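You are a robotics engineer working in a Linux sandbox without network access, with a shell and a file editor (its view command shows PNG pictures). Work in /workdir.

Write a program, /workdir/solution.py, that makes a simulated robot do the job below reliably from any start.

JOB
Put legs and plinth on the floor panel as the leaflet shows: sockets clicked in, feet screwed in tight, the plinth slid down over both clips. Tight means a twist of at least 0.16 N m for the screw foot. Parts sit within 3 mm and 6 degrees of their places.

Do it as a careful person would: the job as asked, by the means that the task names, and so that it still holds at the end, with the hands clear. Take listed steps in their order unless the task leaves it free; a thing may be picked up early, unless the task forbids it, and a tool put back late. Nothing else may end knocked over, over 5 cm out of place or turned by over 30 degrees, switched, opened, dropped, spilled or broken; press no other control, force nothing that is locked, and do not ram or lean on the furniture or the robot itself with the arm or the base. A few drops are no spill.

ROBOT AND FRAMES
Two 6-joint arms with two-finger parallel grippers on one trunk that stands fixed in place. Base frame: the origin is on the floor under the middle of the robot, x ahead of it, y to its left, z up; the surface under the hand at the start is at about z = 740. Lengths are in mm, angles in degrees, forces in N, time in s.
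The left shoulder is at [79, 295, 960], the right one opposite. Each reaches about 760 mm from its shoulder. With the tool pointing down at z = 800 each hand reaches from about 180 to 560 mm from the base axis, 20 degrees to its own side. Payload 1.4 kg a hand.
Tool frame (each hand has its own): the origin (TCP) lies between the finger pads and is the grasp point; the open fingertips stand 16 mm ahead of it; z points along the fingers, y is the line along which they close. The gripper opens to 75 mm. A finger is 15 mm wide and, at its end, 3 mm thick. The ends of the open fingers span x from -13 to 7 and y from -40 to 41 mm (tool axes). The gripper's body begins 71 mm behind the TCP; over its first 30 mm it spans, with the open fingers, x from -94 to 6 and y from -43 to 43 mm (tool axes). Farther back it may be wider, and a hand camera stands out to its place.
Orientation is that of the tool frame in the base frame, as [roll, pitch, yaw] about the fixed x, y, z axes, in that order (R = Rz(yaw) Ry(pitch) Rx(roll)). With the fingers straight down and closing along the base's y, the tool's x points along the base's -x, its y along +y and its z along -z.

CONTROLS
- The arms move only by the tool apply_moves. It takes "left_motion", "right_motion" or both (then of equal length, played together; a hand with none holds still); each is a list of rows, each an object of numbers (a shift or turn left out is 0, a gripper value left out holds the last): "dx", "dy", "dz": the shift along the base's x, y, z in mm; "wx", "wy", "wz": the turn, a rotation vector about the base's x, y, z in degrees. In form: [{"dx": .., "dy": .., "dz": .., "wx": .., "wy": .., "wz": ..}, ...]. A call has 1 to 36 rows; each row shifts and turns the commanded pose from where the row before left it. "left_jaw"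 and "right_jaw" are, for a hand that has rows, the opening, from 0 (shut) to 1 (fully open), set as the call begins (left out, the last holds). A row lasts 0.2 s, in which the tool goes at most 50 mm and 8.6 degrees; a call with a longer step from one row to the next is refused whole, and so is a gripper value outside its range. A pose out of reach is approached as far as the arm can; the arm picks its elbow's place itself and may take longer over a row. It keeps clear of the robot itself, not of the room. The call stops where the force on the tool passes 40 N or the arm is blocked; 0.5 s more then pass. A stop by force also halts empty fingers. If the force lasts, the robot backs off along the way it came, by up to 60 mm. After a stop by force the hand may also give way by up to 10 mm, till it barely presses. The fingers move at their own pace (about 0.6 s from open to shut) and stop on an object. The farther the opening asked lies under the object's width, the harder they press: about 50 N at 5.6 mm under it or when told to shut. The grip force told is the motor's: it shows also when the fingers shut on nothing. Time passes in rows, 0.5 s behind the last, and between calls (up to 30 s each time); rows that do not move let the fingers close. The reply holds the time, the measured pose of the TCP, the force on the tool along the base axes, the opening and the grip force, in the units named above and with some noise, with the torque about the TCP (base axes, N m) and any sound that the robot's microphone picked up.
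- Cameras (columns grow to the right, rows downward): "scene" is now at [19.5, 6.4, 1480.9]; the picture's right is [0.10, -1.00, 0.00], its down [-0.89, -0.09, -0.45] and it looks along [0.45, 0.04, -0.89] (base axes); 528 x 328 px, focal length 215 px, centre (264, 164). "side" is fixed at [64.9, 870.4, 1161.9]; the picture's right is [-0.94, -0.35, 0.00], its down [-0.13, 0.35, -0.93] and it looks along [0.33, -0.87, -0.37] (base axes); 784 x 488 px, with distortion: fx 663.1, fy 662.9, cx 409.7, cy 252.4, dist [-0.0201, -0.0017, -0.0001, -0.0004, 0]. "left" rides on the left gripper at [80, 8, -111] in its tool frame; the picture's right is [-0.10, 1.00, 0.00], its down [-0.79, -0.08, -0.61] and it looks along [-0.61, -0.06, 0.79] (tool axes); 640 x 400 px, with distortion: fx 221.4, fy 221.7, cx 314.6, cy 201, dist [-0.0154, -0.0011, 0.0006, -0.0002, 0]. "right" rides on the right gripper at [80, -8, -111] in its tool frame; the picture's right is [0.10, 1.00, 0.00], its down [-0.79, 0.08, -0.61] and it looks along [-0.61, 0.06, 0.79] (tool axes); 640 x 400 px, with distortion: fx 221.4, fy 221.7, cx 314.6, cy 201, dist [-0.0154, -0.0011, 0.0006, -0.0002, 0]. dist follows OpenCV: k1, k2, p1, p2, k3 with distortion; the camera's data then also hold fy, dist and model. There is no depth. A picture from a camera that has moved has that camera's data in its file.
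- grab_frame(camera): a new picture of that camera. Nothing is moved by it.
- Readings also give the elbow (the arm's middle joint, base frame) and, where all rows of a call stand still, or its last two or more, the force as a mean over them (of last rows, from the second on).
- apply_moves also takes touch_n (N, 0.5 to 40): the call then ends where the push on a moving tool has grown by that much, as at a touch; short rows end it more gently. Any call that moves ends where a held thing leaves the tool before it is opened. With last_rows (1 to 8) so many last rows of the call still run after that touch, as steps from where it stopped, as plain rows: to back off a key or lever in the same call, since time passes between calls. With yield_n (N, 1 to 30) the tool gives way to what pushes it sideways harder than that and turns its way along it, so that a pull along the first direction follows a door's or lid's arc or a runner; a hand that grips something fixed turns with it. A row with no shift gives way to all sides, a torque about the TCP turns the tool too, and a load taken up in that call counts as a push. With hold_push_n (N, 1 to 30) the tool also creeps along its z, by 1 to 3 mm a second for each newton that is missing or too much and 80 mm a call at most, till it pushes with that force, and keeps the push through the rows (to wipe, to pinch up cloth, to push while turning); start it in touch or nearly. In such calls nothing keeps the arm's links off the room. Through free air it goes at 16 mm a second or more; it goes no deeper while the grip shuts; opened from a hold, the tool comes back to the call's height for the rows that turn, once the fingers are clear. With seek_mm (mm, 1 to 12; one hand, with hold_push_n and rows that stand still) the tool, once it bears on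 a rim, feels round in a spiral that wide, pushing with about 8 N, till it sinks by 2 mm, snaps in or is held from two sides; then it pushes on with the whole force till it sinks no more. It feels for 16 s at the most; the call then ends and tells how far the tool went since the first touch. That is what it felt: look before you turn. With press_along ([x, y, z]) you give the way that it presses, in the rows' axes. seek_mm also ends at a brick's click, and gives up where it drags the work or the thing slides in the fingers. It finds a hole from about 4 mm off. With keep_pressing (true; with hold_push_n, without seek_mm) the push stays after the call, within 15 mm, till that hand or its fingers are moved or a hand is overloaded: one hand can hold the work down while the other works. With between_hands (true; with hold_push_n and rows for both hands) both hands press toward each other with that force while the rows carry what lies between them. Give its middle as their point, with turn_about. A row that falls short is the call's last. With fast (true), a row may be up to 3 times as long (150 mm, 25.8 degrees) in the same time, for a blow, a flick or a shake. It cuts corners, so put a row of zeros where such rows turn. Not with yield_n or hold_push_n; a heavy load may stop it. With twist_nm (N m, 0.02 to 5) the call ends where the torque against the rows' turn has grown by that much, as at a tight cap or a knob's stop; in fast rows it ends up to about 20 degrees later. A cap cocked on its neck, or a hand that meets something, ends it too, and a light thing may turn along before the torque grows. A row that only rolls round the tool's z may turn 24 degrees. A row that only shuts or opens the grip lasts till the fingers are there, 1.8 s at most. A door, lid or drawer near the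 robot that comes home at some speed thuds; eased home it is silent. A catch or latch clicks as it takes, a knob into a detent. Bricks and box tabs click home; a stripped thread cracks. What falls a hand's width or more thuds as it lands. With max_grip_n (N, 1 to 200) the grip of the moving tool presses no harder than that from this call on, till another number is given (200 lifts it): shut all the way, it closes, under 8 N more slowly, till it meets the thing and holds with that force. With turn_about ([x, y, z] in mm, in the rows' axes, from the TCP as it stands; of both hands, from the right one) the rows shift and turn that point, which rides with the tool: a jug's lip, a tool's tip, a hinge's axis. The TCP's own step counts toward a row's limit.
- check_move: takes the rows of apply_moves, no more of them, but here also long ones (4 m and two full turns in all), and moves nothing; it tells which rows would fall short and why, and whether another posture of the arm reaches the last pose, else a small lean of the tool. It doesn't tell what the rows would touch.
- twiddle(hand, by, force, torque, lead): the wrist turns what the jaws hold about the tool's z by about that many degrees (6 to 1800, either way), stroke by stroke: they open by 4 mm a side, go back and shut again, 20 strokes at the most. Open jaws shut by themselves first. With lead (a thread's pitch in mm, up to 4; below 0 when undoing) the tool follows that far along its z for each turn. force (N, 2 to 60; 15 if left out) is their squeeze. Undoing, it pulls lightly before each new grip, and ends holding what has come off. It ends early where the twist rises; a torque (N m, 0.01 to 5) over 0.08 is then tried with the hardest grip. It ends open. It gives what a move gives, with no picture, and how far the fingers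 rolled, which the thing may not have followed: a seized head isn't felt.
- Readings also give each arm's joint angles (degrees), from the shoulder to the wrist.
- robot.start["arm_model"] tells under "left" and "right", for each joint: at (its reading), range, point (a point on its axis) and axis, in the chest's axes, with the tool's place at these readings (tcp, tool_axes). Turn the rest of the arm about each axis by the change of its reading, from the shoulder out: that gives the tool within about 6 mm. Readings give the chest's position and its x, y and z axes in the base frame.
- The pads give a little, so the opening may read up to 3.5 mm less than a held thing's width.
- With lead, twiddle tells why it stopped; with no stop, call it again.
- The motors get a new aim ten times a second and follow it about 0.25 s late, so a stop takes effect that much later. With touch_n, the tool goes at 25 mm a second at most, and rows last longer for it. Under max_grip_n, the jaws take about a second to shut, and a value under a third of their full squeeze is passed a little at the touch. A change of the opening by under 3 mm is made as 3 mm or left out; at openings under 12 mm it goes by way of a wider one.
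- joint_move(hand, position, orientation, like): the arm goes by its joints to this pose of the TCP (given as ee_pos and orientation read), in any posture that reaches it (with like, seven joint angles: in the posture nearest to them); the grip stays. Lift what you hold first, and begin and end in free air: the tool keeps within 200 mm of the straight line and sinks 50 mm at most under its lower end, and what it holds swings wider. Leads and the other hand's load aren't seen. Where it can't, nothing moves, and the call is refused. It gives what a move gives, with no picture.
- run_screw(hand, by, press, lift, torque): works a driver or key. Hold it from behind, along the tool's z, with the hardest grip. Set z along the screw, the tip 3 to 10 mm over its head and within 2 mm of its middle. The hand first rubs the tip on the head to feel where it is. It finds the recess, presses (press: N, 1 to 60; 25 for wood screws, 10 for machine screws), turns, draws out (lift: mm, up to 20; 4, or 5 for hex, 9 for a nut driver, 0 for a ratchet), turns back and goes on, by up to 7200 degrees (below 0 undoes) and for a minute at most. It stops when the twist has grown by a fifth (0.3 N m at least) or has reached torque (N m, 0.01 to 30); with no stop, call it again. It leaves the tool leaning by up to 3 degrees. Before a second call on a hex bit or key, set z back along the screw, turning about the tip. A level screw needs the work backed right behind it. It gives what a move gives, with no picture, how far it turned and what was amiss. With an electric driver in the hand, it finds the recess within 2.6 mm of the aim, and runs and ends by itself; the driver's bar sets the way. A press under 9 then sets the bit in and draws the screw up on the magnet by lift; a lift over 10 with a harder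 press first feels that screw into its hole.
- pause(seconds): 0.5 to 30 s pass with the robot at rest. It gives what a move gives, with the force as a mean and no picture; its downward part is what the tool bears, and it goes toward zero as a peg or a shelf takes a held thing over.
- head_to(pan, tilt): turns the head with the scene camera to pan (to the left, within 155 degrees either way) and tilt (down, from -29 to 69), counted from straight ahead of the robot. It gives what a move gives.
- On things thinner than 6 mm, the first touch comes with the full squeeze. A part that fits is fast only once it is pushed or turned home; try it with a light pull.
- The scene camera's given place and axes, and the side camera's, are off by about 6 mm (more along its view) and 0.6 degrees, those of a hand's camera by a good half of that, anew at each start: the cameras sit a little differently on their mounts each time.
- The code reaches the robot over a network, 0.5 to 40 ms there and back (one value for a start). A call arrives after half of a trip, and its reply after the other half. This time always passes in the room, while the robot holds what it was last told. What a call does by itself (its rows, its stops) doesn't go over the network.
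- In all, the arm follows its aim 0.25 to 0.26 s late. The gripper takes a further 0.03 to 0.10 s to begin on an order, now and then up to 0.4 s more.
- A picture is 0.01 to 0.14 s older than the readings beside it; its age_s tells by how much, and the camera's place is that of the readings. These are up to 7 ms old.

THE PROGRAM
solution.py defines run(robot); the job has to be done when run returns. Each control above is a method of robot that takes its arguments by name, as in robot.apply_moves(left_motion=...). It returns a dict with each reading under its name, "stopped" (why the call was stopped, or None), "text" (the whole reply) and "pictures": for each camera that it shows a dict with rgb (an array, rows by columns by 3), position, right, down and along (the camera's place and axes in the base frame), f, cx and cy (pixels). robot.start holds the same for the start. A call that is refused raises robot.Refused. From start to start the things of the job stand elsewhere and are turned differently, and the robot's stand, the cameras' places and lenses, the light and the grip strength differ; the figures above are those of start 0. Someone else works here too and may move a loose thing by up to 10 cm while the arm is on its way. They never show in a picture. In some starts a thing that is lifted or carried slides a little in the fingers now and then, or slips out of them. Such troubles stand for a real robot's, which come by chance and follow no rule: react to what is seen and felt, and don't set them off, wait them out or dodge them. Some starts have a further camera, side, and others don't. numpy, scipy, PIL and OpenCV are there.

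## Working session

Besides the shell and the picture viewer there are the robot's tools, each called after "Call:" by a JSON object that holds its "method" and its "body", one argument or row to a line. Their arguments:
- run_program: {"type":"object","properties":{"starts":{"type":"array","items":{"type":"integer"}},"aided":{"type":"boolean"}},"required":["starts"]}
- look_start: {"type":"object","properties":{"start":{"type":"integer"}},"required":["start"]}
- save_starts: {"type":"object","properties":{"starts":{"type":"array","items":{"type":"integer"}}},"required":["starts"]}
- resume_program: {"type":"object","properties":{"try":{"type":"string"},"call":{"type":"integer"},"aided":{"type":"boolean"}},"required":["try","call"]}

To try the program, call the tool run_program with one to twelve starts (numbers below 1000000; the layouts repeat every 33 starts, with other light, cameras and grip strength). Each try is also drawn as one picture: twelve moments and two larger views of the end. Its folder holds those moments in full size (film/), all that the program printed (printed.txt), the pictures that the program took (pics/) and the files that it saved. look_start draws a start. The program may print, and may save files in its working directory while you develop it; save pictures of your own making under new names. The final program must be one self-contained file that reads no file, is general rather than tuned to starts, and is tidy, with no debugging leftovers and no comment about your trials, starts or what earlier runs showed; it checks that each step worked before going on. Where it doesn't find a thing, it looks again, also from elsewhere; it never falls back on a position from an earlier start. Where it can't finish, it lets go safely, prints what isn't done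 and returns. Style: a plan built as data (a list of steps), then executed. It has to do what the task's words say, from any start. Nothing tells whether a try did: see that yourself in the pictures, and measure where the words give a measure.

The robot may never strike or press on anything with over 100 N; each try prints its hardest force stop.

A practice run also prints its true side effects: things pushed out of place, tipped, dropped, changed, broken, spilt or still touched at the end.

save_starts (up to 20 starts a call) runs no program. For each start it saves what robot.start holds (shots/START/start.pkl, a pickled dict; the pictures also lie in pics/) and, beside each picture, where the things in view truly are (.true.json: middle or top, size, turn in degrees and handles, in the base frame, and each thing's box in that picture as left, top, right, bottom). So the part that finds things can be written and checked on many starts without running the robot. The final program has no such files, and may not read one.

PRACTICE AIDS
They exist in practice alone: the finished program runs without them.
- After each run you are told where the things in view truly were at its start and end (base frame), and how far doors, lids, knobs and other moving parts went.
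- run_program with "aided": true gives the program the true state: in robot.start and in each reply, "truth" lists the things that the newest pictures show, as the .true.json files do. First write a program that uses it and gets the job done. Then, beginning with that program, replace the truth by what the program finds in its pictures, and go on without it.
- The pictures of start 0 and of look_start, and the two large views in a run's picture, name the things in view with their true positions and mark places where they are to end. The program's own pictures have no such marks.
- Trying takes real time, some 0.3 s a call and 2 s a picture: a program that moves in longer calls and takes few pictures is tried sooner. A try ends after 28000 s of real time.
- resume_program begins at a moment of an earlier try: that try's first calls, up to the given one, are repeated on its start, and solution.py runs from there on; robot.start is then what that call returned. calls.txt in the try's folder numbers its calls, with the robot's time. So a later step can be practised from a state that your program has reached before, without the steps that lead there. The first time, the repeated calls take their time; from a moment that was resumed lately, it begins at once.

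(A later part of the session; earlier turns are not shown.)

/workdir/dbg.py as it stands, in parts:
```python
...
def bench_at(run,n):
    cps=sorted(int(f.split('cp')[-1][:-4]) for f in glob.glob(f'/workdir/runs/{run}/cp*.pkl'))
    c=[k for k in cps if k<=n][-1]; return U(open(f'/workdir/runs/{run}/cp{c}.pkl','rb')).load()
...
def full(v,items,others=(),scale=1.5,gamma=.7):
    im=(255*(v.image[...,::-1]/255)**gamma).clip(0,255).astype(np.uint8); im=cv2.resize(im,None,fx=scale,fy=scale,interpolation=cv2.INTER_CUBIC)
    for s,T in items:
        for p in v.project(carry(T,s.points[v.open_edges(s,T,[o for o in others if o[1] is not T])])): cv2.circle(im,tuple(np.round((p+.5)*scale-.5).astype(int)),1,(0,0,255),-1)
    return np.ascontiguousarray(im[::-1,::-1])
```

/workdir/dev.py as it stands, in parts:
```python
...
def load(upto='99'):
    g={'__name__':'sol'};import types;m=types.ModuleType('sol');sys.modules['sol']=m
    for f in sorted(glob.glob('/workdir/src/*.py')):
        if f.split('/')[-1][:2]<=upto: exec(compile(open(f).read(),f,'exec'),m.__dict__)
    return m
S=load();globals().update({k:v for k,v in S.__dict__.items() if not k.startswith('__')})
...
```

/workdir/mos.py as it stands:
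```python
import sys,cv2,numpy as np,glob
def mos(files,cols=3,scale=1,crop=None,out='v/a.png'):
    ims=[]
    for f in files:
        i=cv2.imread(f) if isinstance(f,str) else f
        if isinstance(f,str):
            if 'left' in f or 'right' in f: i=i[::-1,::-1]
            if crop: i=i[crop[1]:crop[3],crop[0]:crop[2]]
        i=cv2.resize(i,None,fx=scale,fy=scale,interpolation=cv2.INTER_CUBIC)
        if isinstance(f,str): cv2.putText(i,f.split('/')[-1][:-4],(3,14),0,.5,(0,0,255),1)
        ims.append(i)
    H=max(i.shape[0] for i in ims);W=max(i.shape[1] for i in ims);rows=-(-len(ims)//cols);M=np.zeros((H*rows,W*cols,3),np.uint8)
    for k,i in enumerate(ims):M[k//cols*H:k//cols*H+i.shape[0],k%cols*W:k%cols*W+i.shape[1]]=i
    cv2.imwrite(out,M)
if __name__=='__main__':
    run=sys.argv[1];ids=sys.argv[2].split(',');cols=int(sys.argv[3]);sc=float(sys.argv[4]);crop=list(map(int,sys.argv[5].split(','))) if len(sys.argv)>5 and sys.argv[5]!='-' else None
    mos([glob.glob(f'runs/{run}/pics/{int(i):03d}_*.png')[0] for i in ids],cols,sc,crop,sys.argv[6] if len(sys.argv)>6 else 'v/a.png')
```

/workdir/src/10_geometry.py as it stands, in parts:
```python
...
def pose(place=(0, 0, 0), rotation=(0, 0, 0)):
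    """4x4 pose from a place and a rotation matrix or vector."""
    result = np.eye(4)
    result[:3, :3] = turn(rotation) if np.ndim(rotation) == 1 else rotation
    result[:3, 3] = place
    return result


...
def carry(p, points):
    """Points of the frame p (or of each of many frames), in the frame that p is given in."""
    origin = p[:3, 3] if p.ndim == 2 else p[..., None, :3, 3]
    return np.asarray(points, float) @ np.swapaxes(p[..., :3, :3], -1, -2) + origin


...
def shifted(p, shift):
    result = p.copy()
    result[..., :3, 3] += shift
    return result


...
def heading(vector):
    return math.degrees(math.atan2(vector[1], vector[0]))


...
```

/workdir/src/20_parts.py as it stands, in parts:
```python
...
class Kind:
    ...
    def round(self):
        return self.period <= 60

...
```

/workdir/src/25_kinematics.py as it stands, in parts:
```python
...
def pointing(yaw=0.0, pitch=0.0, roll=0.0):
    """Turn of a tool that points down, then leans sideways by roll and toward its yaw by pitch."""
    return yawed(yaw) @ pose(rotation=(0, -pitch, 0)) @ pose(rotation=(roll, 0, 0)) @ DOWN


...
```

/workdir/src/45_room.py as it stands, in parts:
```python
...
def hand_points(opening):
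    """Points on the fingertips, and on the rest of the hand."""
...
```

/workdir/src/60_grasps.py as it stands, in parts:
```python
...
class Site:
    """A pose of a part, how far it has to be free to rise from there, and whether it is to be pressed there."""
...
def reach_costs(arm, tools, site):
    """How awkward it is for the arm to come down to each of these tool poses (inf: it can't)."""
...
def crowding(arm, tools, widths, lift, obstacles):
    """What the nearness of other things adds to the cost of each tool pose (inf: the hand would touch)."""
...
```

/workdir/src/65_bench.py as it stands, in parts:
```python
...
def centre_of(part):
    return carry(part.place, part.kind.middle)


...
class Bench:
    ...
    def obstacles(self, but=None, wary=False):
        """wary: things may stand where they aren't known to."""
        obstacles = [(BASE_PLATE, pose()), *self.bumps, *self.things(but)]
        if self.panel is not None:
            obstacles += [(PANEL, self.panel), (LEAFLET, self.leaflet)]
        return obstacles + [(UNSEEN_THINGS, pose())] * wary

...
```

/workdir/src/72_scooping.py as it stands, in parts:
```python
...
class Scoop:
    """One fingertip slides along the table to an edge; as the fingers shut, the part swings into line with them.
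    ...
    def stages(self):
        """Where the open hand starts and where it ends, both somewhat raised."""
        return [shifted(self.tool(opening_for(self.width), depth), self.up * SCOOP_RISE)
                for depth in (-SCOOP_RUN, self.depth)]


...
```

```bash
cd /workdir; cat src/75_fitting.py src/78_screwing.py src/80_plan.py; cat harness.py
```

```text
# ---------------------------------------------------------------- putting parts in

SEARCHES = {  # how far a part swings sideways (mm) and is turned (degrees) in each round of feeling for the way in
    SOCKETS: ((6, 0), (8, 0), (10, 0), (10, 3), (10, -3), (12, 0), (12, 5), (12, -5)),
    TUBES: ((6, 0), (7, 8), (7, -8), (8, 0), (7, 16), (7, -16), (7, 24), (7, -24), (7, -32), (9, -12), (9, 4), (9, 20)),
    CLIPS: ((6, 0), (8, 0), (10, 0), (10, 0), (12, 0), (12, 0), (14, 0)),
    FEET: ((6, 0), (8, 0), (10, 0), (10, 0), (12, 0), (12, 0)),
}
SHAKES = ((2, 0), (3, 5), (4, 8), (7, 8), (12, 5))  # push (N) and swing (mm) for a part that sticks on its way down
PRESSES = (8, 14, 19, 23, 27, 31, 35, 38)
MOST_LAG = 135  # the robot takes an arm that trails its aim by much more for blocked
PANEL_WITHIN, PANEL_DRAWN_TO = 445, 405


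def choose_part(bench, slot):
    """The loose part that is easiest to bring to a slot, its first move, and the ways that it may end."""
    kind = slot.kind
    parts = [part for part in bench.loose if part.kind is kind and slot.has_entered(bench.panel, part.place)]
    if not parts:
        parts, slot.turned = [part for part in bench.loose if part.kind is kind], 0
    ends = [Site(place, kind.entry + 20, pressed=kind is SOCKETS) for place in slot.poses(bench.panel)]
    if not parts:
        raise Setback(f"no {kind.name} was found")
    for direct in (True, False):
        moves = [bench.plan_move(part, ends, regrasp=False) if direct else plan_way(bench, part, ends) for part in parts]
        options = sorted((option for option in zip(parts, moves) if option[1]), key=lambda option: option[1].cost)
        if options and (not direct or options[0][1].cost < 2 * REGRASP_COST):
            return *options[0], ends
    raise Setback(f"no way was found to bring a {kind.name} to its place")


def cross(radius, direction):
    return [np.r_[turn(UP * angle)[:, 0] * radius, 0, 0, 0] for angle in (direction, direction + 90)]


def feel_way_in(hold, slot, seat):
    """Rest the part on what takes it and stir it about till it drops in. Gives the seat as it was felt."""
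    entry, slot.tried = slot.kind.entry, True
    inside = entry - {SOCKETS: 3, TUBES: 9}.get(slot.kind, 6)  # a tube also sinks a little when its flats don't match
    hold.carry_to(raised(seat, entry + 18))
    for _ in range(3):
        seat = hold.sight(slot, seat)
        hold.glide(raised(seat, entry + 7), mm=6)
        seat = hold.sight(slot, seat, 0.4)
        hold.settle(raised(seat, entry + 4))
        hold.glide(raised(seat, entry - 3), -UP * 2.5, mm=3)
        for count, (radius, yaw) in enumerate(SEARCHES[slot.kind]):
            height = hold.height_over(seat)
            if height < inside:
                break
            hold.stir(raised(seat, min(entry, height)) @ yawed(yaw), -UP * 3.5, cross(radius, 34 * count))
        seat = hold.sight(slot, seat, 0.4)
        step = step_to(seat, hold.place)
        if step[2] < inside + 1 and slot.kind.in_line(step):
            return nudged(seat, step * (1, 1, 0, 0, 0, slot.kind is not CLIPS))
        hold.arm.relax()
        hold.glide(raised(hold.place, entry + 18 - step[2]))
    raise Setback(f"{slot.name} didn't find its way in")


def work_down(hold, seat, sideways=NO_FORCE):
    """Slide a part down to its seat, shaking it the harder the more it sticks. Tells whether it got there."""
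    along, across, about = np.r_[seat[:3, 0], 0, 0, 0], np.r_[seat[:3, 1], 0, 0, 0], np.r_[0, 0, 0, UP]
    ways = {PLINTHS: (along, along), TUBES: (along, across, about)}.get(hold.part.kind, (along, across))
    level = 0
    for _ in range(25):
        (push, swing), height = SHAKES[level], hold.height_over(seat)
        lower, force = raised(seat, max(height - 14, -1)), sideways - UP * push
        if swing:
            hold.stir(lower, force, swing * np.array(ways))
        else:
            hold.glide(lower, force, mm=5)
        level += hold.height_over(seat) > height - 2
        if hold.height_over(seat) < 1 or level == len(SHAKES) or (level > 1 and hold.height_over(seat) < 2.5):
            break
    return hold.height_over(seat) < 2.5


def true_up(hold, slot, seat, watcher=None):
    """Shift and turn a part that has play in its seat till it is seen in the middle of that."""
    for _ in range(4):
        seat = hold.sight(slot, seat, 0.4, watcher)
        step = step_to(hold.place, seat) * ((1, 1, 0, 0, 0, 0) if watcher else (0, 0, 0, 0, 0, 1))
        if np.linalg.norm(step) < 1.5:
            break
        step = np.clip(step, -5, 5)
        hold.play([hold.arm.aim + hold.joints_at(nudged(hold.place, step)) - hold.joints_at(hold.place)] * 2)
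    return seat


def click_in(hold, slot, seat):
    """Press a socket ever harder till it snaps home. Tells whether it is in."""
    arm, start = hold.arm, hold.arm.joints
    strain = arm.build.strain(start, hold.place[:3, 3], -UP)
    arm.sounds.clear()
    for force in PRESSES:
        path = joint_path(arm, [arm.aim, start + strain * force], 12, 3)
        path = path[np.linalg.norm(arm.build.tool(path)[:, :3, 3] - arm.tool[:3, 3], axis=1) < MOST_LAG]
        if arm.sounds or not len(path):
            break
        try:
            hold.play(path)
        except Stopped:
            break
    snapped = any("snap" in sound for sound in arm.sounds)
    arm.relax()
    seat = hold.sight(slot, seat, 0.4)
    return hold.height_over(seat) < (3.5 if snapped else 1.2)


def leave_in(hold, slot, watcher=None):
    """Let go of a part in its slot, and see that it stays as it should."""
    bench, part = hold.bench, hold.part
    hold.let_go(slot.kind.entry + 20)
    bench.loose.remove(part)
    slot.part = part
    bench.check(slot, watcher or hold.arm)


def put_in(bench, slot):
    hold, seat = fetch(bench, *choose_part(bench, slot), slot)
    if not slot.has_entered(bench.panel, hold.place):
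        seat = feel_way_in(hold, slot, seat)
    hold.caught = True
    if slot.kind is SOCKETS:
        slot.fast = click_in(hold, slot, seat)
        if not slot.fast:
            raise Setback(f"{slot.name} didn't click in")
    else:
        work_down(hold, seat)
    if slot.kind is CLIPS:
        true_up(hold, slot, seat)
    leave_in(hold, slot)


def hang_plinth(bench, slot):
    """Set the plinth's face against the clips' tabs and slide it down, while the other hand's camera watches."""
    hold, seat = fetch(bench, *choose_part(bench, slot), slot)
    watcher, out, entry = bench.other(hold.arm), seat[:3, 1], slot.kind.entry
    if not slot.has_entered(bench.panel, hold.place):
        hold.carry_to(shifted(seat, UP * (entry + 23) + out * 14))
    hold.part.place = hold.place
    bench.watch(watcher, carry(seat, box((-149, -105, 105, 149), (0,), (0, 30, 70))), -out)
    for _ in range(3):
        for gap, spread in ((14, 1), (4, 0.5)) if not slot.has_entered(bench.panel, hold.place) else ():
            seat = hold.sight(slot, seat, spread, watcher)
            hold.glide(shifted(seat, UP * entry + out * gap), mm=5)
            hold.settle(shifted(seat, UP * entry + out * gap))
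        hold.glide(shifted(seat, UP * min(entry, hold.height_over(seat)) - out * 1.5), -out * 2.5, mm=3)
        if work_down(hold, shifted(seat, -out * 1.5), -out * 2):
            hold.glide(seat, -UP * 2, mm=3)
            seat = true_up(hold, slot, seat, watcher)
            hold.caught = slot.holds(seat, hold.place, leeway=1.3)
            if hold.caught:
                return leave_in(hold, slot, watcher)
        hold.stir(raised(seat, entry), NO_FORCE, [np.r_[seat[:3, 0] * 5, 0, 0, 0]] * 2)
        hold.glide(shifted(seat, UP * (entry + 23) + out * 14))
    raise Setback("the plinth didn't slide down over the clips")


def draw_panel_near(bench, slot):
    """Slide the panel toward the robot by a socket that is fast in it, so that the far legs can be pressed."""
    part = slot.part
    goal = shifted(part.place, (PANEL_DRAWN_TO - bench.panel[0, 3], 0, 0))
    ends = [Site(goal, PICK_LIFT, pressed=True)]
    move = bench.plan_move(part, ends, regrasp=False)
    if move is None:
        raise Setback("no grasp was found by which to draw the panel nearer")
    hold = take(bench, part, come_over(bench, part, move, lambda: bench.plan_move(part, ends, regrasp=False)))
    hold.caught, start = True, hold.place
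    goal = shifted(start, goal[:3, 3] - part.place[:3, 3])
    for place in [*between(start, goal, rows_needed(start, goal, 12, 5)), goal, goal]:
        aim = hold.arm.aim + hold.joints_at(nudged(hold.place, np.clip(step_to(hold.place, place), -15, 15))) - hold.arm.joints
        if hold.arm.distance_to(hold.arm.build.tool(aim)) < MOST_LAG / 1.5:
            hold.play(joint_path(hold.arm, [hold.arm.aim, aim], 5, 2))
    hold.arm.relax()
    bench.move_panel(hold.place @ inverse(start) @ bench.panel)
    hold.let_go()
    bench.surveyed = False
# ---------------------------------------------------------------- screwing feet tight

LONGEST_STROKE, TURN_PER_ROW = 200, 16
FREE_TURN = THREAD_TURN - 60
LIGHT_GRIP, FIRM_GRIP = 10, 30  # N: with either, the fingers slip before the panel would turn along
SNUG, TIGHT = 0.12, 0.42  # N m
DISC_WIDTH, DISC_OPENING = 54, 66


def disc_grasps(foot, pitch, yaws):
    """Tool poses with the fingertips on the rim of the disc of a foot whose origin is at that point."""
    point = foot + UP * (FOOT_HEIGHT - DISC + 3.5)
    return np.array([tool for tool, _, _ in grasps_at(point, DISC_WIDTH, 16, yaws, (pitch,), corner=5)])


@dataclass
class Stroke:
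    """A hand's clockwise turn about a foot's axis, from the first yaw to the last."""

    arm: Arm
    pitch: float
    first: float
    last: float

    @property
    def yaw(self):
        middle = (self.first + self.last) / 2
        return middle + wrapped(heading(self.arm.tool[:, 1]) - 90 - middle)

    @property
    def gripping(self):
        return abs(self.arm.opening - DISC_WIDTH) < 5

    def aims(self, foot, end, push=0.0, sink=0.0):
        count = 1 + max(1, math.ceil(abs(end - self.yaw) / TURN_PER_ROW))
        tools = disc_grasps(foot, self.pitch, np.linspace(self.yaw, end, count))
        path = self.arm.build.joints(shifted(tools, np.linspace(0, -sink * UP, count)))
        return np.array([joints + self.arm.build.strain(joints, foot, -UP * push) for joints in path])

    def sweep(self, aims, opening, wait, **options):
        self.arm.play(np.r_[[aims[0]] * wait, eased(aims[0], aims[1:])], opening, fast=True, **options)

    def go_back(self, foot):
        self.sweep(self.aims(foot, self.first), DISC_OPENING, 2)

    def spin(self, foot, angle):
        """Turn the foot quickly by that angle, following it down its thread."""
        sink = THREAD_LENGTH * angle / THREAD_TURN
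        self.sweep(self.aims(foot, self.yaw - angle, 1.5, sink), 0, 4, max_grip_n=LIGHT_GRIP)

    def pull(self, foot):
        """Turn in small steps till the stroke ends or the twist is well over what is asked. Tells whether it is."""
        arm = self.arm
        arm.set_fingers(0, max_grip_n=FIRM_GRIP)
        for _ in range(LONGEST_STROKE // 6):
            before, after = self.aims(foot, self.yaw - (12 if arm.torque[2] < SNUG else 4))
            arm.play([arm.aim + (after - before) * share for share in (0.5, 1, 1)])
            if arm.torque[2] > TIGHT or self.yaw < self.last + 6 or not self.gripping:
                break
        return arm.torque[2] > TIGHT and self.gripping


def choose_stroke(bench, slot):
    yaws, options = np.arange(270, -271, -10), []
    foot = carry(bench.panel, (*slot.spot, FEET.seat - THREAD_LENGTH))
    obstacles = bench.obstacles(slot.part)
    for arm, pitch in itertools.product(bench.arms, range(-20, 51, 10)):
        tools = disc_grasps(foot, pitch, yaws)
        costs = reach_costs(arm, tools, Site(pose(foot), PICK_LIFT + THREAD_LENGTH))
        some = np.isfinite(costs)
        costs[some] += crowding(arm, tools[some], np.full(some.sum(), DISC_WIDTH), PICK_LIFT, obstacles)
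        for length in range(3, LONGEST_STROKE // 10 + 1):
            means = np.lib.stride_tricks.sliding_window_view(costs, length + 1).mean(1)
            first = means.argmin()
            stroke = Stroke(arm, pitch, yaws[first], yaws[first + length])
            options.append((means[first] + abs(pitch + 5) / 20 + 60 / length, stroke))
    cost, stroke = min(options, key=lambda option: option[0])
    if np.isinf(cost):
        raise Setback(f"{slot.name} can't be turned from anywhere")
    return stroke


def tighten(bench, slot):
    """Turn a foot stroke by stroke: quickly while it is sure to run free, then feeling for the twist."""
    stroke, part = choose_stroke(bench, slot), slot.part
    arm, sweep = stroke.arm, stroke.first - stroke.last
    bench.park(bench.other(arm))
    bench.go(arm, arm.build.joints(hover_of(disc_grasps(part.place[:3, 3], stroke.pitch, [stroke.first])[0], PICK_LIFT)))
    view = arm.look()
    bench.measure_panel(view)
    if not bench.confirm(part, [view]) or not slot.has_entered(bench.panel, part.place):
        bench.unseat(slot)
        raise Setback(f"{slot.name} isn't in its tube")

    def foot():
        return np.r_[part.place[:2, 3], slot.poses(bench.panel)[0][2, 3]]

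    if abs(foot()[2] - part.place[2, 3]) > 4:
        slot.turned = np.clip(slot.turned + (foot()[2] - part.place[2, 3]) * THREAD_TURN / THREAD_LENGTH, 0, THREAD_TURN)
    come_down(bench, arm, disc_grasps(foot(), stroke.pitch, [stroke.first])[0])
    arm.set_fingers(DISC_OPENING)
    for _ in range(math.ceil(1.5 * THREAD_TURN / sweep) + 2):
        angle = min(sweep, FREE_TURN - slot.turned)
        if angle > 0:
            stroke.spin(foot(), angle)
            slot.turned += angle * stroke.gripping
        if slot.turned >= FREE_TURN and stroke.yaw > stroke.last + 20:
            slot.fast = stroke.pull(foot())
        if slot.fast or not stroke.gripping:
            break
        stroke.go_back(foot())
    part.place = pose(foot())
    arm.relax()
    arm.set_fingers(FULL_OPENING)
    withdraw(arm)
    if not slot.fast:
        raise Setback(f"{slot.name} didn't get tight")
    bench.check(slot, arm)
# ---------------------------------------------------------------- the plan

MOST_SETBACKS, MOST_SETBACKS_A_STEP = 24, 7


@dataclass
class Step:
    name: str
    done: Callable[[], bool]
    do: Callable[[], None]
    setbacks: int = 0


def free_hands(bench):
    """Let go of what is held: where it is if it is caught there or has gone, else where it can stand."""
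    hold = bench.hold
    if hold is None:
        return
    hold.arm.relax()
    if hold.caught or not hold.firm:
        return hold.let_go()
    withdraw(hold.arm, 20)
    hold.part.place = hold.place
    bench.park(bench.other(hold.arm))
    move = bench.plan_move(hold.part, bench.resting_sites(hold.part), regrasp=False)
    set_down(hold, move.goal if move else hold.source)


def take_stock(bench):
    free_hands(bench)
    bench.survey()


def steps_for(bench, slot):
    steps = [
        Step(f"make room for {slot.name}", lambda: slot.part or not bench.in_the_way(slot),
             lambda: put_aside(bench, bench.in_the_way(slot)[0])),
        Step(f"put in {slot.name}", lambda: slot.part,
             lambda: (hang_plinth if slot.kind is PLINTHS else put_in)(bench, slot)),
    ]
    if slot.kind is FEET:
        steps.append(Step(f"screw {slot.name} tight", lambda: slot.fast, lambda: tighten(bench, slot)))
    return steps


def preparing_steps(bench):
    """A plinth that lies rails up can only be had by its rails. It is stood up while the empty panel gives room."""
    def plinths(test):
        begun = any(slot.part for slot in bench.slots)
        return [part for part in bench.loose if part.kind is PLINTHS and test(part) and not begun]

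    def rails_up():
        return plinths(lambda part: part.place[2, 1] < -0.8)

    def on_panel():
        return plinths(lambda part: bench.over_panel(part, 20))

    table = [site for part in rails_up() for site in sites_under(bench, part)]
    return [
        Step("stand the plinth up", lambda: not rails_up(), lambda: put_aside(bench, rails_up()[0])),
        Step("take the plinth off the panel", lambda: not on_panel(), lambda: put_aside(bench, on_panel()[0], table)),
    ] if table else []


def assembly_steps(bench):
    """The leaflet's steps: sockets (the nearest first), tubes, clips, plinth, feet."""
    first, *sockets = sorted(bench.slots[:SOCKETS.count], key=lambda slot: slot.poses(bench.panel)[0][0, 3])
    return [
        *preparing_steps(bench),
        *steps_for(bench, first),
        Step("draw the panel within reach", lambda: bench.panel[0, 3] < PANEL_WITHIN or all(s.part for s in sockets),
             lambda: draw_panel_near(bench, first)),
        *(step for slot in sockets + bench.slots[SOCKETS.count:] for step in steps_for(bench, slot)),
        Step("look the work over", lambda: bench.inspected, bench.inspect),
    ]


def execute(bench, plan):
    """Do the first step that isn't done, again and again. Tells whether all have got done."""
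    for _ in range(3 * len(plan) + 3 * MOST_SETBACKS):
        step = next((step for step in plan if not step.done()), None)
        if step is None:
            return True
        if step.setbacks >= MOST_SETBACKS_A_STEP or bench.setbacks >= MOST_SETBACKS:
            break
        try:
            step.do()
        except Exception as trouble:
            print(f"{step.name}: {trouble}")
            step.setbacks, bench.setbacks = step.setbacks + 1, bench.setbacks + 1
            bench.surveyed = isinstance(trouble, Flaw)
    return False


def stand_clear(bench):
    for action in (free_hands, free_hands, lambda _: bench.hold and bench.hold.let_go(),
                   *(functools.partial(Bench.park, arm=arm, wary=True) for arm in bench.arms * 2)):
            action(bench)


def run(robot):
    bench = Bench(robot)
    plan = [Step("find the panel and the parts", lambda: bench.surveyed, lambda: take_stock(bench))]
    if execute(bench, plan):
        plan += assembly_steps(bench)
        execute(bench, plan)
    stand_clear(bench)
    undone = [slot.name for slot in bench.slots if not slot.done]
    print(f"Not done: {', '.join(undone)}." if undone else "All parts are in place.")
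import os, pickle, threading, time, traceback, sys, io
np.set_printoptions(precision=1, suppress=True, linewidth=200)
def watchdog(sec):
    t = threading.Timer(sec, lambda: os._exit(3)); t.daemon = True; t.start()
LOGF = []
def log(*a):
    if not LOGF: LOGF.append(open('log.txt', 'w'))
    print(*a, file=LOGF[0], flush=True)
class Spy:
    """counts calls; keeps truth"""
    def __init__(s, r): s.r = r; s.start = r.start; s.Refused = r.Refused; s.n = 0; s.pic = 0; s.t = 0; s.truth = list(r.start.get('truth') or []); s.calls = open('trace.txt', 'w')
    def __getattr__(s, k):
        f = getattr(s.r, k)
        def g(**a):
            try: d = f(**a)
            except s.Refused as e: s.n += 1; log('REFUSED', k, e); raise
            s.n += 1; s.t = d.get('time', s.t)
            if d.get('truth'): s.truth = d['truth']
            h = 'left' if 'left_motion' in a else 'right'
            if k == 'apply_moves':
                print(s.n, s.t, h[0], len(a[h + '_motion']), {x: round(y, 2) for x, y in a.items() if 'motion' not in x} or '', d[h + '_ee_pos'], 'F', d[h + '_force'], 'T', d[h + '_torque'], 'o', d[h + '_opening'], d.get('heard') or '', d['stopped'] or '', file=s.calls, flush=True)
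            if d.get('stopped') or d.get('heard'): log(f'   !! #{s.n}', d.get('stopped'), d.get('heard'))
            if 'out of reach' in d.get('text', ''): log(f'   !! #{s.n}', [l for l in d['text'].split('\n') if 'reach' in l][0][:300])
            return d
        return g
G = globals(); SPY = []; DEPTH = [0]; VIEWS = []
NAMED = ['SOCKETS', 'TUBES', 'CLIPS', 'FEET', 'PLINTHS', 'BUMP']
CLASSES = ['Bench', 'Arm', 'Build', 'Part', 'Slot', 'Hold']
class P(pickle.Pickler):
    def persistent_id(s, o):
        if isinstance(o, Spy): return 'robot'
        if isinstance(o, (Kind, Shape)): return [n for n in NAMED if G[n] is o][0]
        if isinstance(o, type) and o.__name__ in CLASSES: return o.__name__
class U(pickle.Unpickler):
    def persistent_load(s, n): return SPY[0] if n == 'robot' else G[n]
def checkpoint(bench):
    for a in bench.arms: a.reply = {k: v for k, v in a.reply.items() if k != 'pictures'}
    P(open(f'cp{SPY[0].n}.pkl', 'wb')).dump(bench)
def brief(x):
    if isinstance(x, np.ndarray) and x.shape == (4, 4): return f'<{x[:3, 3].round(1)} y{heading(x[:, 0]):.0f} t{tilt_of(x):.0f}>'
    if isinstance(x, Part): return f'{x.kind.name}{brief(x.place)}'
    if isinstance(x, (Slot, Arm)): return x.name
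    if isinstance(x, Move):
        if x.scoop: return f'Scoop({x.cost:.1f} {x.arm.name} swing {x.scoop.swing} edge {x.scoop.edge.round()} {turn_of(x.scoop.grasp @ DOWN).round()})'
        return f'Move({x.cost:.1f} {x.arm.name} w{x.width:.0f} at goal {turn_of(x.goal @ x.grasp @ DOWN).round()} {brief(x.goal)} {"last" if x.last else "rest"})'
    if isinstance(x, Fit): return f'Fit({x.support:.2f} n{x.seen:.0f})'
    if isinstance(x, Stroke): return f'Stroke({x.arm.name} {x.pitch} {x.first} {x.last})'
    if isinstance(x, (tuple, list)): return ' '.join(map(brief, x[:3])) if len(x) < 4 else ''
    if isinstance(x, (bool, np.bool_)) or x is None: return str(x)
    if isinstance(x, (float, int)): return f'{x:.1f}'
    return ''
def truth_near(kind, place):
    c = [t for t in SPY[0].truth if t['name'].endswith(kind.name)]
    if not c: return ''
    m = carry(place, kind.middle); t = min(c, key=lambda t: np.linalg.norm(np.array(t['centre']) - m))
    return f'TRUE d{(m - t["centre"]).round()} y{t["yaw"]:.0f} t{t["tilt"]}'
def trace(owner, name, post=None, pre=False):
    f = owner[name] if isinstance(owner, dict) else getattr(owner, name)
    def g(*a, **k):
        ind = ' ' * DEPTH[0]; t = time.time()
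        if pre: log(f'{ind}{name}(', *filter(None, map(brief, a)), f') #{SPY[0].n}'); DEPTH[0] += 1
        try: r = f(*a, **k)
        finally: DEPTH[0] -= pre
        if post: log(f'{ind}{name} #{SPY[0].n}', post(r, *a), *([f'({time.time() - t:.0f}s)'] if time.time() - t > 6 else []))
        return r
    if isinstance(owner, dict): owner[name] = g
    else: setattr(owner, name, g)
FITS = []
_locate = locate
def locate(shape, guess, *a, **k):
    f = _locate(shape, guess, *a, **k); FITS.append((shape, f, step_to(guess, f.place))); return f
def fits():
    s = ' '.join(f'{"" if sh in [k.shape for k in KINDS] else "P"}{f.support:.2f}/{f.seen:.0f}{d.round().astype(int)}'.replace('  ', ' ').replace('[ ', '[') for sh, f, d in FITS[-4:]); FITS.clear(); return s
_look = Arm.look
def look(arm):
    v = _look(arm); VIEWS.append((arm.name, SPY[0].n, v.joints, v.opening)); return v
Arm.look = look
def state(h, seat): return f'e{step_to(seat, h.place).round(1)} F{h.arm.force}'
for n in ('put_in', 'hang_plinth', 'tighten', 'draw_panel_near', 'put_aside', 'free_hands', 'set_down', 'scoop_up'): trace(G, n, pre=True)
trace(G, 'choose_part', lambda r, *a: brief(r[:2]))
trace(G, 'choose_stroke', lambda r, *a: brief(r))
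trace(G, 'take', lambda h, b, p, m: f'o{h.arm.opening} e{step_to(p.place @ m.grasp, h.arm.tool).round(1)} tool {turn_of(h.arm.tool @ DOWN).round()}')
trace(G, 'plan_scoop', lambda r, *a: brief(r))
trace(G, 'lift_off', lambda r, h, *a: fits() + ' ' + truth_near(h.part.kind, h.place))
trace(G, 'work_down', lambda r, h, seat, *a: f'{r} ' + state(h, seat))
trace(G, 'click_in', lambda r, h, slot, seat: f'{r}')
trace(Hold, 'stir', lambda r, h, place, f, sw: f'{np.linalg.norm(sw[0]):.0f} ' + state(h, place))
trace(Hold, 'sight', lambda seat, h, *a: fits() + ' ' + state(h, seat))
trace(Stroke, 'spin', lambda r, s, foot, sink: f'o{s.arm.opening} F{s.arm.force} T{s.arm.torque[2]:.2f}')
trace(Stroke, 'pull', lambda r, s, foot: f'{r} yaw {s.yaw:.0f} F{s.arm.force} T{s.arm.torque[2]:.2f}')
trace(Bench, 'confirm', lambda r, b, p, *a: f'{r} {brief(p)} {fits()} ' + truth_near(p.kind, p.place))
trace(Bench, 'sits', lambda r, b, s, v, panel, l: f'{r} {s.name} {fits()} ' + truth_near(s.kind, s.nearest(panel, s.part.place)))
trace(Bench, 'plan_move', lambda r, b, p, *a: brief(r))
trace(Bench, 'calibrate', lambda r, b: brief(b.panel))
trace(Bench, 'survey', lambda r, b: f'panel {brief(b.panel)} missing {[(k.name, n) for k, n in b.missing().items()]}' + ''.join('\n      ' + brief(p) for p in b.loose))
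_Step = Step
def Step(name, done, do):
    def do2():
        log(f'== {name} #{SPY[0].n} t={SPY[0].t} real={time.time() - T0:.0f}'); checkpoint(BENCH[0])
        if any(name.startswith(s) for s in STOP_AT) or time.time() - T0 > LIMIT or BENCH[0].setbacks >= MAXSET: raise KeyboardInterrupt
        try: do()
        except Setback as e: log('SETBACK', e); raise
        except Exception: log('CRASH', traceback.format_exc()); raise
    return _Step(name, done, do2)
_Bench = Bench; BENCH = []; T0 = time.time(); RESUME = None; STOP_AT = (); LIMIT = 4200; MAXSET = 8
_run = run
def run(robot):
    watchdog(9000); SPY.append(Spy(robot)); spy = SPY[0]
    def make(_):
        if RESUME:
            G['Bench'] = _Bench; BENCH.append(U(open(f'/workdir/runs/{RESUME[0]}/cp{RESUME[1]}.pkl', 'rb')).load()); spy.n = RESUME[1]
        else: G['Bench'] = _Bench; BENCH.append(_Bench(spy))
        return BENCH[0]
    G['Bench'] = make
    try: _run(spy)
    except KeyboardInterrupt: pass
    except Exception: log(traceback.format_exc()); print('CRASH', traceback.format_exc()[-300:])
    log(f'END #{spy.n} t={spy.t} real={time.time() - T0:.0f}')
    pickle.dump(dict(views=VIEWS, errors=[a.build.errors for a in BENCH[0].arms], mounts=[a.build.stated_mount for a in BENCH[0].arms], white=[a.white for a in BENCH[0].arms]), open('views.pkl', 'wb'))
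```

```bash
cd /workdir; ls runs | tail -20; ls shots | head -50; ls shots/11 shots/11/pics; cat dbg.py; cat lg.sh lq.sh; ./lg.sh 44 044 | tail -40
```

```text
038_start4
038_start7
039_start10
039_start11
039_start17
039_start19
039_start30
039_start6
039_start9
040_start9
041_start10
042_start1
042_start3
042_start43
042_start44
042_start50
042_start53
042_start7
043_start44
044_start44
0
1
10
11
12
13
14
15
16
17
18
19
2
20
21
22
23
24
25
26
27
28
29
3
30
31
32
33
34
35
4
5
6
7
8
9
shots/11:
pics
start.pkl

shots/11/pics:
000_left.json
000_left.png
000_left.true.json
000_right.json
000_right.png
000_right.true.json
000_scene.json
000_scene.png
000_scene.true.json
000_side.json
000_side.png
000_side.true.json
import sys,os,glob,pickle,json
sys.path.insert(0,'/workdir')
import dev
from dev import *
import types
sys.modules.setdefault('solution',S)
class U(pickle.Unpickler):
    def persistent_load(s,n): return None if n=='robot' else getattr(S,n)
    def find_class(s,m,n): return getattr(S,n) if hasattr(S,n) and not m.startswith('numpy') else super().find_class(m,n)
def rundir(start,run='*'): return sorted(glob.glob(f'/workdir/runs/{run}_start{start}'))[-1].split('/')[-1]
def bench_at(run,n):
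    cps=sorted(int(f.split('cp')[-1][:-4]) for f in glob.glob(f'/workdir/runs/{run}/cp*.pkl'))
    c=[k for k in cps if k<=n][-1]; return U(open(f'/workdir/runs/{run}/cp{c}.pkl','rb')).load()
def views(run,bench,lo=0,hi=10**9):
    st=pickle.load(open(f'/workdir/runs/{run}/views.pkl','rb')); N=[n for n,c in piclist(run) if c in('left','right')]
    N=N[len(N)-len(st['views']):]; V={}
    for (h,n,q,o),k in zip(st['views'],N):
        if lo<=n<=hi:
            v=View(picture(run,k,h)); v.joints,v.opening,v.arm,v.n,v.k=q,o,bench.arms[h=='right'],n,k; V[n]=v.arm.place_camera(v)
    return V
def full(v,items,others=(),scale=1.5,gamma=.7):
    im=(255*(v.image[...,::-1]/255)**gamma).clip(0,255).astype(np.uint8); im=cv2.resize(im,None,fx=scale,fy=scale,interpolation=cv2.INTER_CUBIC)
    for s,T in items:
        for p in v.project(carry(T,s.points[v.open_edges(s,T,[o for o in others if o[1] is not T])])): cv2.circle(im,tuple(np.round((p+.5)*scale-.5).astype(int)),1,(0,0,255),-1)
    return np.ascontiguousarray(im[::-1,::-1])
#!/bin/bash
# lg.sh START [RUN]
d=$(ls -d /workdir/runs/${2:-*}_start$1 | tail -1); sed 's/\([^ ]\)  */\1 /g; s/\[ /[/g; s/ \]/]/g; s/-0\. /0 /g; s/\. / /g; s/\.\]/]/g' $d/log.txt
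#!/bin/bash
# lq.sh START RUN FROMCALL TOCALL : compact log without survey confirms
./lg.sh $1 $2 | python3 -c "
import sys,re
a,b=int(sys.argv[1]),int(sys.argv[2]); n=0; sv=False
for l in sys.stdin:
    m=re.search(r'#(\d+)',l)
    if m: n=int(m.group(1))
    if l.startswith('=='): sv='find the panel' in l
    if a<=n<=b and not re.match(r' [a-z]+<',l) and not (sv and l.startswith('confirm') and 'True' in l[:20]) and not (l.startswith('sits') and 'True' in l[:18]):
        l=re.sub(r'( P?\d\.\d\d/\d+\[[^\]]*\])+',lambda m:' '+' '.join(x.split('[')[0] for x in m.group(0).replace('] ',']|').strip().split('|')[:4]),l.rstrip())
        print(l[:190])
" $3 $4
== put in the plinth #965 t=0 real=0
hang_plinth( the plinth ) #965
 plan_move #965 None
 plan_move #965 None
 plan_scoop #965 Scoop(35.4 right swing 44 edge [-20 -9 100] [0 -45 0])
 choose_part #965 plinth<[534.1 -417.6 746.8] y10 t90> Scoop(35.4 right swing 44 edge [-20 -9 100] [0 -45 0])
 confirm #967 True plinth<[534.8 -416.5 747.8] y10 t90> 0.68/128[1 1 1 0 0 0] 0.47/186[1 0 0 0 0 0] 0.68/129[0 0 0 0 0 0] 0.51/172[0 0 0 0 0 0] TRUE d[7 0 -2] y-170 t90
 scoop_up( plinth<[534.8 -416.5 747.8] y10 t90> Scoop(35.4 right swing 44 edge [-20 -9 100] [0 -45 0]) ) #967
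    before #972 tool [524.9 -531.9 766.6] [47 -39 -9] lead [-0.7 0.2 -6.5] F [-1.1 0.8 0.7] o 36.0 [([537.0, -466.0, 753.0], -170.0, 90)]
    lean 3 #974 tool [524.7 -531.8 765.9] [46 -39 -9] lead [-5.5 -1.3 -15.6] F [1.4 -0.7 2.6] o 35.6 [([537.0, -466.0, 753.0], -170.0, 90)]
    before #975 tool [524.7 -531.8 765.9] [46 -39 -9] lead [-5.5 -1.3 -15.6] F [1.4 -0.7 2.6] o 35.6 [([537.0, -466.0, 753.0], -170.0, 90)]
    lean 0 #977 tool [525.2 -530.6 769.7] [46 -39 -9] lead [-0.5 -1.2 -3.8] F [-0.5 1.1 0.1] o 36.0 [([537.0, -466.0, 753.0], -170.0, 90)]
    pre-shut #981 tool [506.1 -428.2 830.8] [47 -39 -9] lead [0.4 -1.1 -1.3] F [1.3 -0.4 -1] o 36.0 [([532.0, -447.0, 753.0], -176.0, 90)]
    light #983 tool [506.5 -427.9 831.9] [47 -40 -9] lead [0 -1.3 -2.3] F [-0.5 -0.1 0.6] o 0.0 [([532.0, -447.0, 753.0], -176.0, 90)]
    shut #987 tool [507 -425.3 833.7] [47 -40 -9] lead [0.6 -0.1 -1.4] F [1.9 -2.1 -1.5] o 0.0 [([532.0, -447.0, 753.0], -176.0, 90)]
SETBACK the plinth has slipped from the fingers
== find the panel and the parts #988 t=1954.8 real=27
END #988 t=1954.8 real=27
```

```bash
cd /workdir; python3 - <<'E'
import json,cv2,numpy as np
for s in (11,20):
    T=json.load(open(f'shots/{s}/pics/000_scene.true.json'))
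    for t in (T if isinstance(T,list) else T.get('things',T)):
        print(s,t['name'],t.get('centre'),t.get('size'),t.get('yaw'),t.get('tilt'))
ims=[cv2.resize(cv2.imread(f'shots/{s}/pics/000_scene.png'),None,fx=1.8,fy=1.8,interpolation=cv2.INTER_CUBIC) for s in (11,20)]
cv2.imwrite('v/a.png',np.vstack(ims))
E
```

```text
11 floor panel [437.0, 43.0, 749.0] [298.0, 300.0, 18.0] -92.0 0
11 leg tube [310.0, 394.0, 794.0] [33.0, 33.0, 90.0] 34.0 0
11 plinth clip [585.0, -177.0, 756.0] [42.0, 58.0, 14.0] -133.0 0
11 leg tube [380.0, 238.0, 794.0] [33.0, 33.0, 90.0] -163.0 0
11 plinth clip [533.0, -291.0, 756.0] [42.0, 58.0, 14.0] -178.0 0
11 leg tube [518.0, 313.0, 794.0] [33.0, 33.0, 90.0] 116.0 0
11 leg tube [632.0, 274.0, 785.0] [33.0, 33.0, 90.0] 39.0 0
11 short plinth [537.0, -466.0, 753.0] [298.0, 25.0, 100.0] -170.0 90
11 leg socket [383.0, 444.0, 768.0] [54.0, 70.0, 36.0] -86.0 0
11 leg socket [569.0, 457.0, 767.0] [54.0, 70.0, 36.0] -170.0 23
11 leg socket [390.0, 358.0, 768.0] [54.0, 70.0, 36.0] -86.0 0
11 leg socket [605.0, 364.0, 763.0] [54.0, 70.0, 36.0] 50.0 11
11 screw foot [368.0, -173.0, 771.0] [54.0, 54.0, 42.0] -90.0 0
11 screw foot [368.0, -260.0, 771.0] [54.0, 54.0, 42.0] -90.0 0
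11 screw foot [485.0, -205.0, 770.0] [54.0, 54.0, 42.0] 84.0 1
11 screw foot [461.0, -290.0, 770.0] [54.0, 54.0, 42.0] 27.0 2
20 floor panel [436.0, 47.0, 749.0] [298.0, 300.0, 18.0] -88.0 0
20 leg tube [314.0, 481.0, 794.0] [33.0, 33.0, 90.0] 151.0 0
20 plinth clip [708.0, -212.0, 747.0] [42.0, 58.0, 14.0] 51.0 0
20 leg tube [424.0, 272.0, 795.0] [33.0, 33.0, 90.0] -90.0 0
20 plinth clip [551.0, -240.0, 756.0] [42.0, 58.0, 14.0] -72.0 0
20 leg tube [496.0, 272.0, 795.0] [33.0, 33.0, 90.0] -90.0 0
20 leg tube [707.0, 292.0, 756.0] [33.0, 33.0, 90.0] -88.0 90
20 short plinth [545.0, -464.0, 753.0] [298.0, 25.0, 100.0] 179.0 90
20 leg socket [395.0, 445.0, 768.0] [54.0, 70.0, 36.0] -90.0 0
20 leg socket [604.0, 473.0, 763.0] [54.0, 70.0, 36.0] 52.0 22
20 leg socket [395.0, 358.0, 768.0] [54.0, 70.0, 36.0] -90.0 0
20 leg socket [525.0, 358.0, 768.0] [54.0, 70.0, 36.0] -90.0 0
20 screw foot [368.0, -173.0, 771.0] [54.0, 54.0, 42.0] -90.0 0
20 screw foot [368.0, -260.0, 771.0] [54.0, 54.0, 42.0] -90.0 0
20 screw foot [455.0, -173.0, 771.0] [54.0, 54.0, 42.0] -90.0 0
20 screw foot [455.0, -260.0, 771.0] [54.0, 54.0, 42.0] -90.0 0
```

View /workdir/v/a.png

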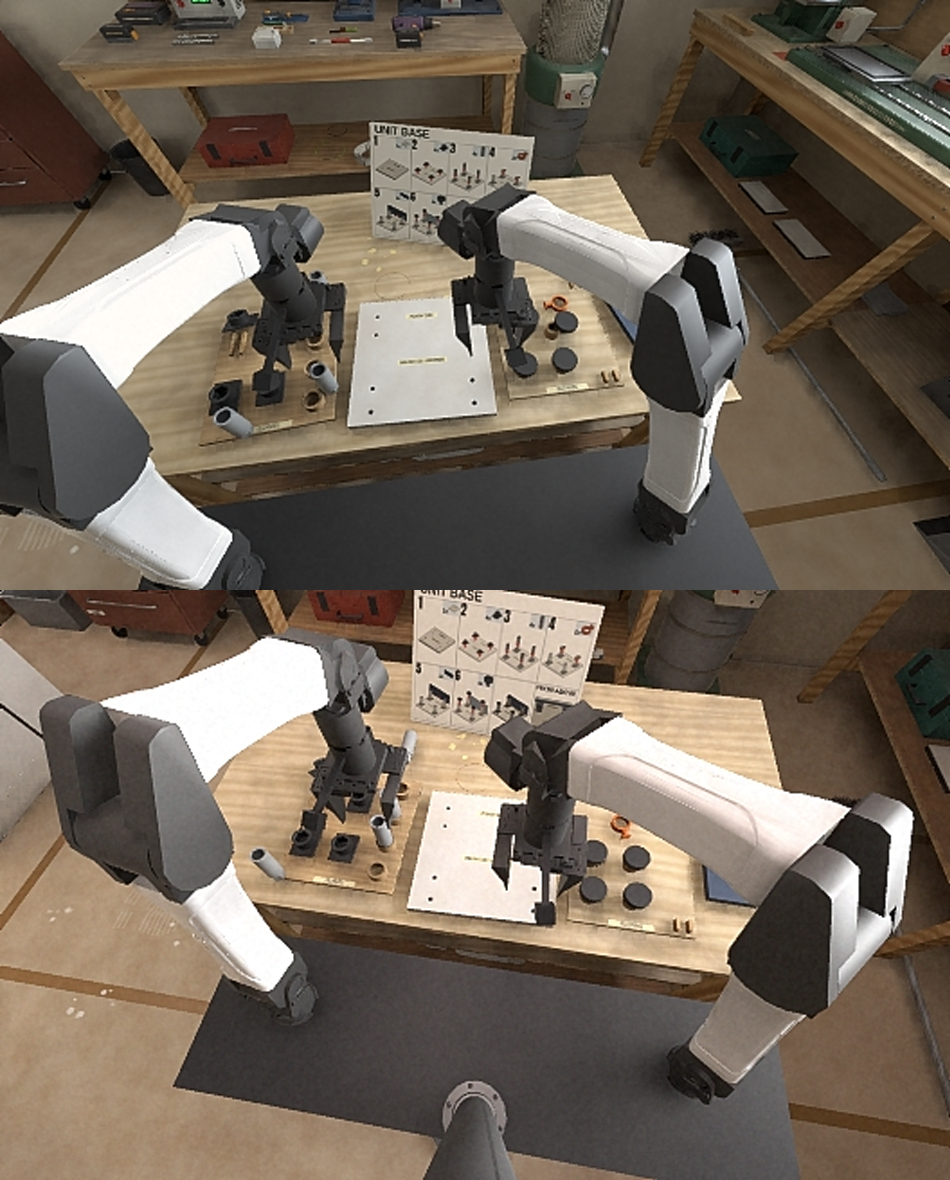

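```bash
cd /workdir; cat dev.py | head -30; cat > pq.py <<'E'
from dbg import *
import itertools
for run,n in (('042_start44',965),('037_start20',10**6)):
    try:
        cps=sorted(int(f.split('cp')[-1][:-4]) for f in glob.glob(f'/workdir/runs/{run}/cp*.pkl'))
        b=bench_at(run,n if n<10**6 else cps[len(cps)//3])
    except Exception as e: print(run,e); continue
    part=[p for p in b.loose if p.kind is S.PLINTHS][0]; arm=b.arms[1]
    print(run,S.centre_of(part).round(),S.heading(part.place[:,0]))
    for dx in (0,-60,-120):
      place=S.shifted(part.place,part.place[:3,0]*dx)
      print(' dx',dx)
      for x in (-135,-120,-100,-80,-40,0):
        best=[]
        for swing in (24,27,30,33,36,40,44):
            ok=[]
            for yaw,pitch in itertools.product((0,180),range(-12,58,3)):
                grasp=S.pose((x,8,80))@S.pointing(yaw,pitch)@S.pose((0,0,-16))
                sc=S.Scoop(grasp,16,0,swing,np.array([x,-9,100]),-S.UP,np.array([0,1,0]),14,91)
                if S.carry(sc.stages[1],S.hand_points(36)[1]).dot(sc.up).min()<=sc.edge@sc.up+S.SCOOP_RISE+2: continue
                tools=place@np.array(sc.stages)
                c=S.reach_costs(arm,tools,S.Site(place)).max()
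                if not np.isfinite(c): continue
                c2=S.crowding(arm,tools,np.full(2,16),S.PICK_LIFT,b.obstacles(part)).max()
                if np.isfinite(c2): ok.append(pitch)
            if ok: best.append(f'{swing}:{min(ok)}..{max(ok)}')
        print('   x',x,*best)
E
python3 pq.py; grep -n "plan_scoop" runs/03[67]_start20/log.txt | head
```

```text
import glob,pickle,sys,json,time,warnings
def load(upto='99'):
    g={'__name__':'sol'};import types;m=types.ModuleType('sol');sys.modules['sol']=m
    for f in sorted(glob.glob('/workdir/src/*.py')):
        if f.split('/')[-1][:2]<=upto: exec(compile(open(f).read(),f,'exec'),m.__dict__)
    return m
S=load();globals().update({k:v for k,v in S.__dict__.items() if not k.startswith('__')})
import numpy as np,cv2
np.set_printoptions(precision=2,suppress=True,linewidth=170)
from mos import mos
def draw(v,items,scale=3,pad=25,others=(),gamma=.7,size=None):
    uv=np.concatenate([v.project(carry(T,s.points[v.open_edges(s,T,others)])) for s,T in items])
    if len(uv)==0: return np.zeros((50,50,3),np.uint8)
    a=np.maximum(uv.min(0)-pad,0).astype(int);b=(uv.max(0)+pad).astype(int)
    im=(255*(v.image[a[1]:b[1],a[0]:b[0],::-1]/255)**gamma).clip(0,255).astype(np.uint8)
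    if size: scale=size/max(im.shape[:2])
    im=cv2.resize(im,None,fx=scale,fy=scale,interpolation=cv2.INTER_CUBIC)
    for p in ((uv-a+.5)*scale-.5): cv2.circle(im,(int(round(p[0])),int(round(p[1]))),1 if scale>2 else 0,(0,0,255),-1)
    return np.ascontiguousarray(im[::-1,::-1]) if v.image.shape[1]==640 else im
def picture(run,n,cam):
    d=json.load(open(f'/workdir/runs/{run}/pics/{n:03d}_{cam}.json'));d['rgb']=cv2.imread(f'/workdir/runs/{run}/pics/{n:03d}_{cam}.png')[...,::-1];return d
def load_run(run):
    import tr
    st=pickle.load(open(f'/workdir/runs/{run}/state.pkl','rb'))
    arms=[Arm.__new__(Arm),Arm.__new__(Arm)]
    for k,(a,n,s) in enumerate(zip(arms,('left','right'),(1,-1))):
        a.name,a.side=n,s;a.build=Build(s,st['mounts'][k],np.resize(np.r_[np.split(st['values'][:-3],2)[k],0,0,0,0],21))
    V=[]
    N=[n for n,c in piclist(run) if c in('left','right')]
    if len(N)>len(st['views']): N=N[-len(st['views']):] if st['views'] else []
042_start44 [ 543. -467.  750.] 10.493490092751351
 dx 0
   x -135 44:42..45
   x -120 44:42..45
   x -100 44:42..45
   x -80 44:42..45
   x -40 44:45..45
   x 0
 dx -60
   x -135
   x -120 44:45..45
   x -100 44:45..45
   x -80 44:45..45
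   x -40 44:42..45
   x 0 44:42..45
 dx -120
   x -135
   x -120
   x -100
   x -80
   x -40 44:45..45
   x 0 44:42..45
037_start20 [ 552. -462.  751.] -1.2851341553293674
 dx 0
   x -135 30:39..45 33:36..45 36:33..45 40:30..45 44:24..45
   x -120 30:39..45 33:36..45 36:33..45 40:30..45 44:27..45
   x -100 30:39..45 33:36..45 36:33..45 40:30..45 44:27..45
   x -80 30:39..45 33:36..45 36:33..45 40:30..45 44:27..45
   x -40 30:39..45 33:39..45 36:36..45 40:33..45 44:30..45
   x 0 30:42..45 33:42..45 36:39..45 40:39..45 44:36..45
 dx -60
   x -135 30:42..45 33:36..45 36:33..45 40:27..45 44:21..45
   x -120 30:39..45 33:36..45 36:33..45 40:27..45 44:24..45
   x -100 30:39..45 33:36..45 36:33..45 40:27..45 44:24..45
   x -80 30:39..45 33:36..45 36:33..45 40:30..45 44:24..45
   x -40 30:39..45 33:36..45 36:33..45 40:30..45 44:27..45
   x 0 30:39..45 33:36..45 36:36..45 40:33..45 44:30..45
 dx -120
   x -135 33:42..45 36:36..45 40:27..45 44:-12..45
   x -120 30:45..45 33:39..45 36:36..45 40:27..45 44:-12..45
   x -100 30:42..45 33:39..45 36:33..45 40:27..45 44:21..45
   x -80 30:42..45 33:36..45 36:33..45 40:27..45 44:21..45
   x -40 30:39..45 33:36..45 36:33..45 40:27..45 44:24..45
   x 0 30:39..45 33:36..45 36:33..45 40:30..45 44:27..45
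runs/036_start20/log.txt:21:plan_scoop #71 Scoop(28.9 right swing 40 edge [  0  -9 100] [  0. -39.   0.])
runs/037_start20/log.txt:189: plan_scoop #334 None
runs/037_start20/log.txt:223: plan_scoop #401 Scoop(22.7 right swing -32 edge [-16.  13.   0.] [ 0. -0. 50.])
runs/037_start20/log.txt:325: plan_scoop #580 Scoop(28.8 right swing 40 edge [  0  -9 100] [  0. -39.   0.])
```

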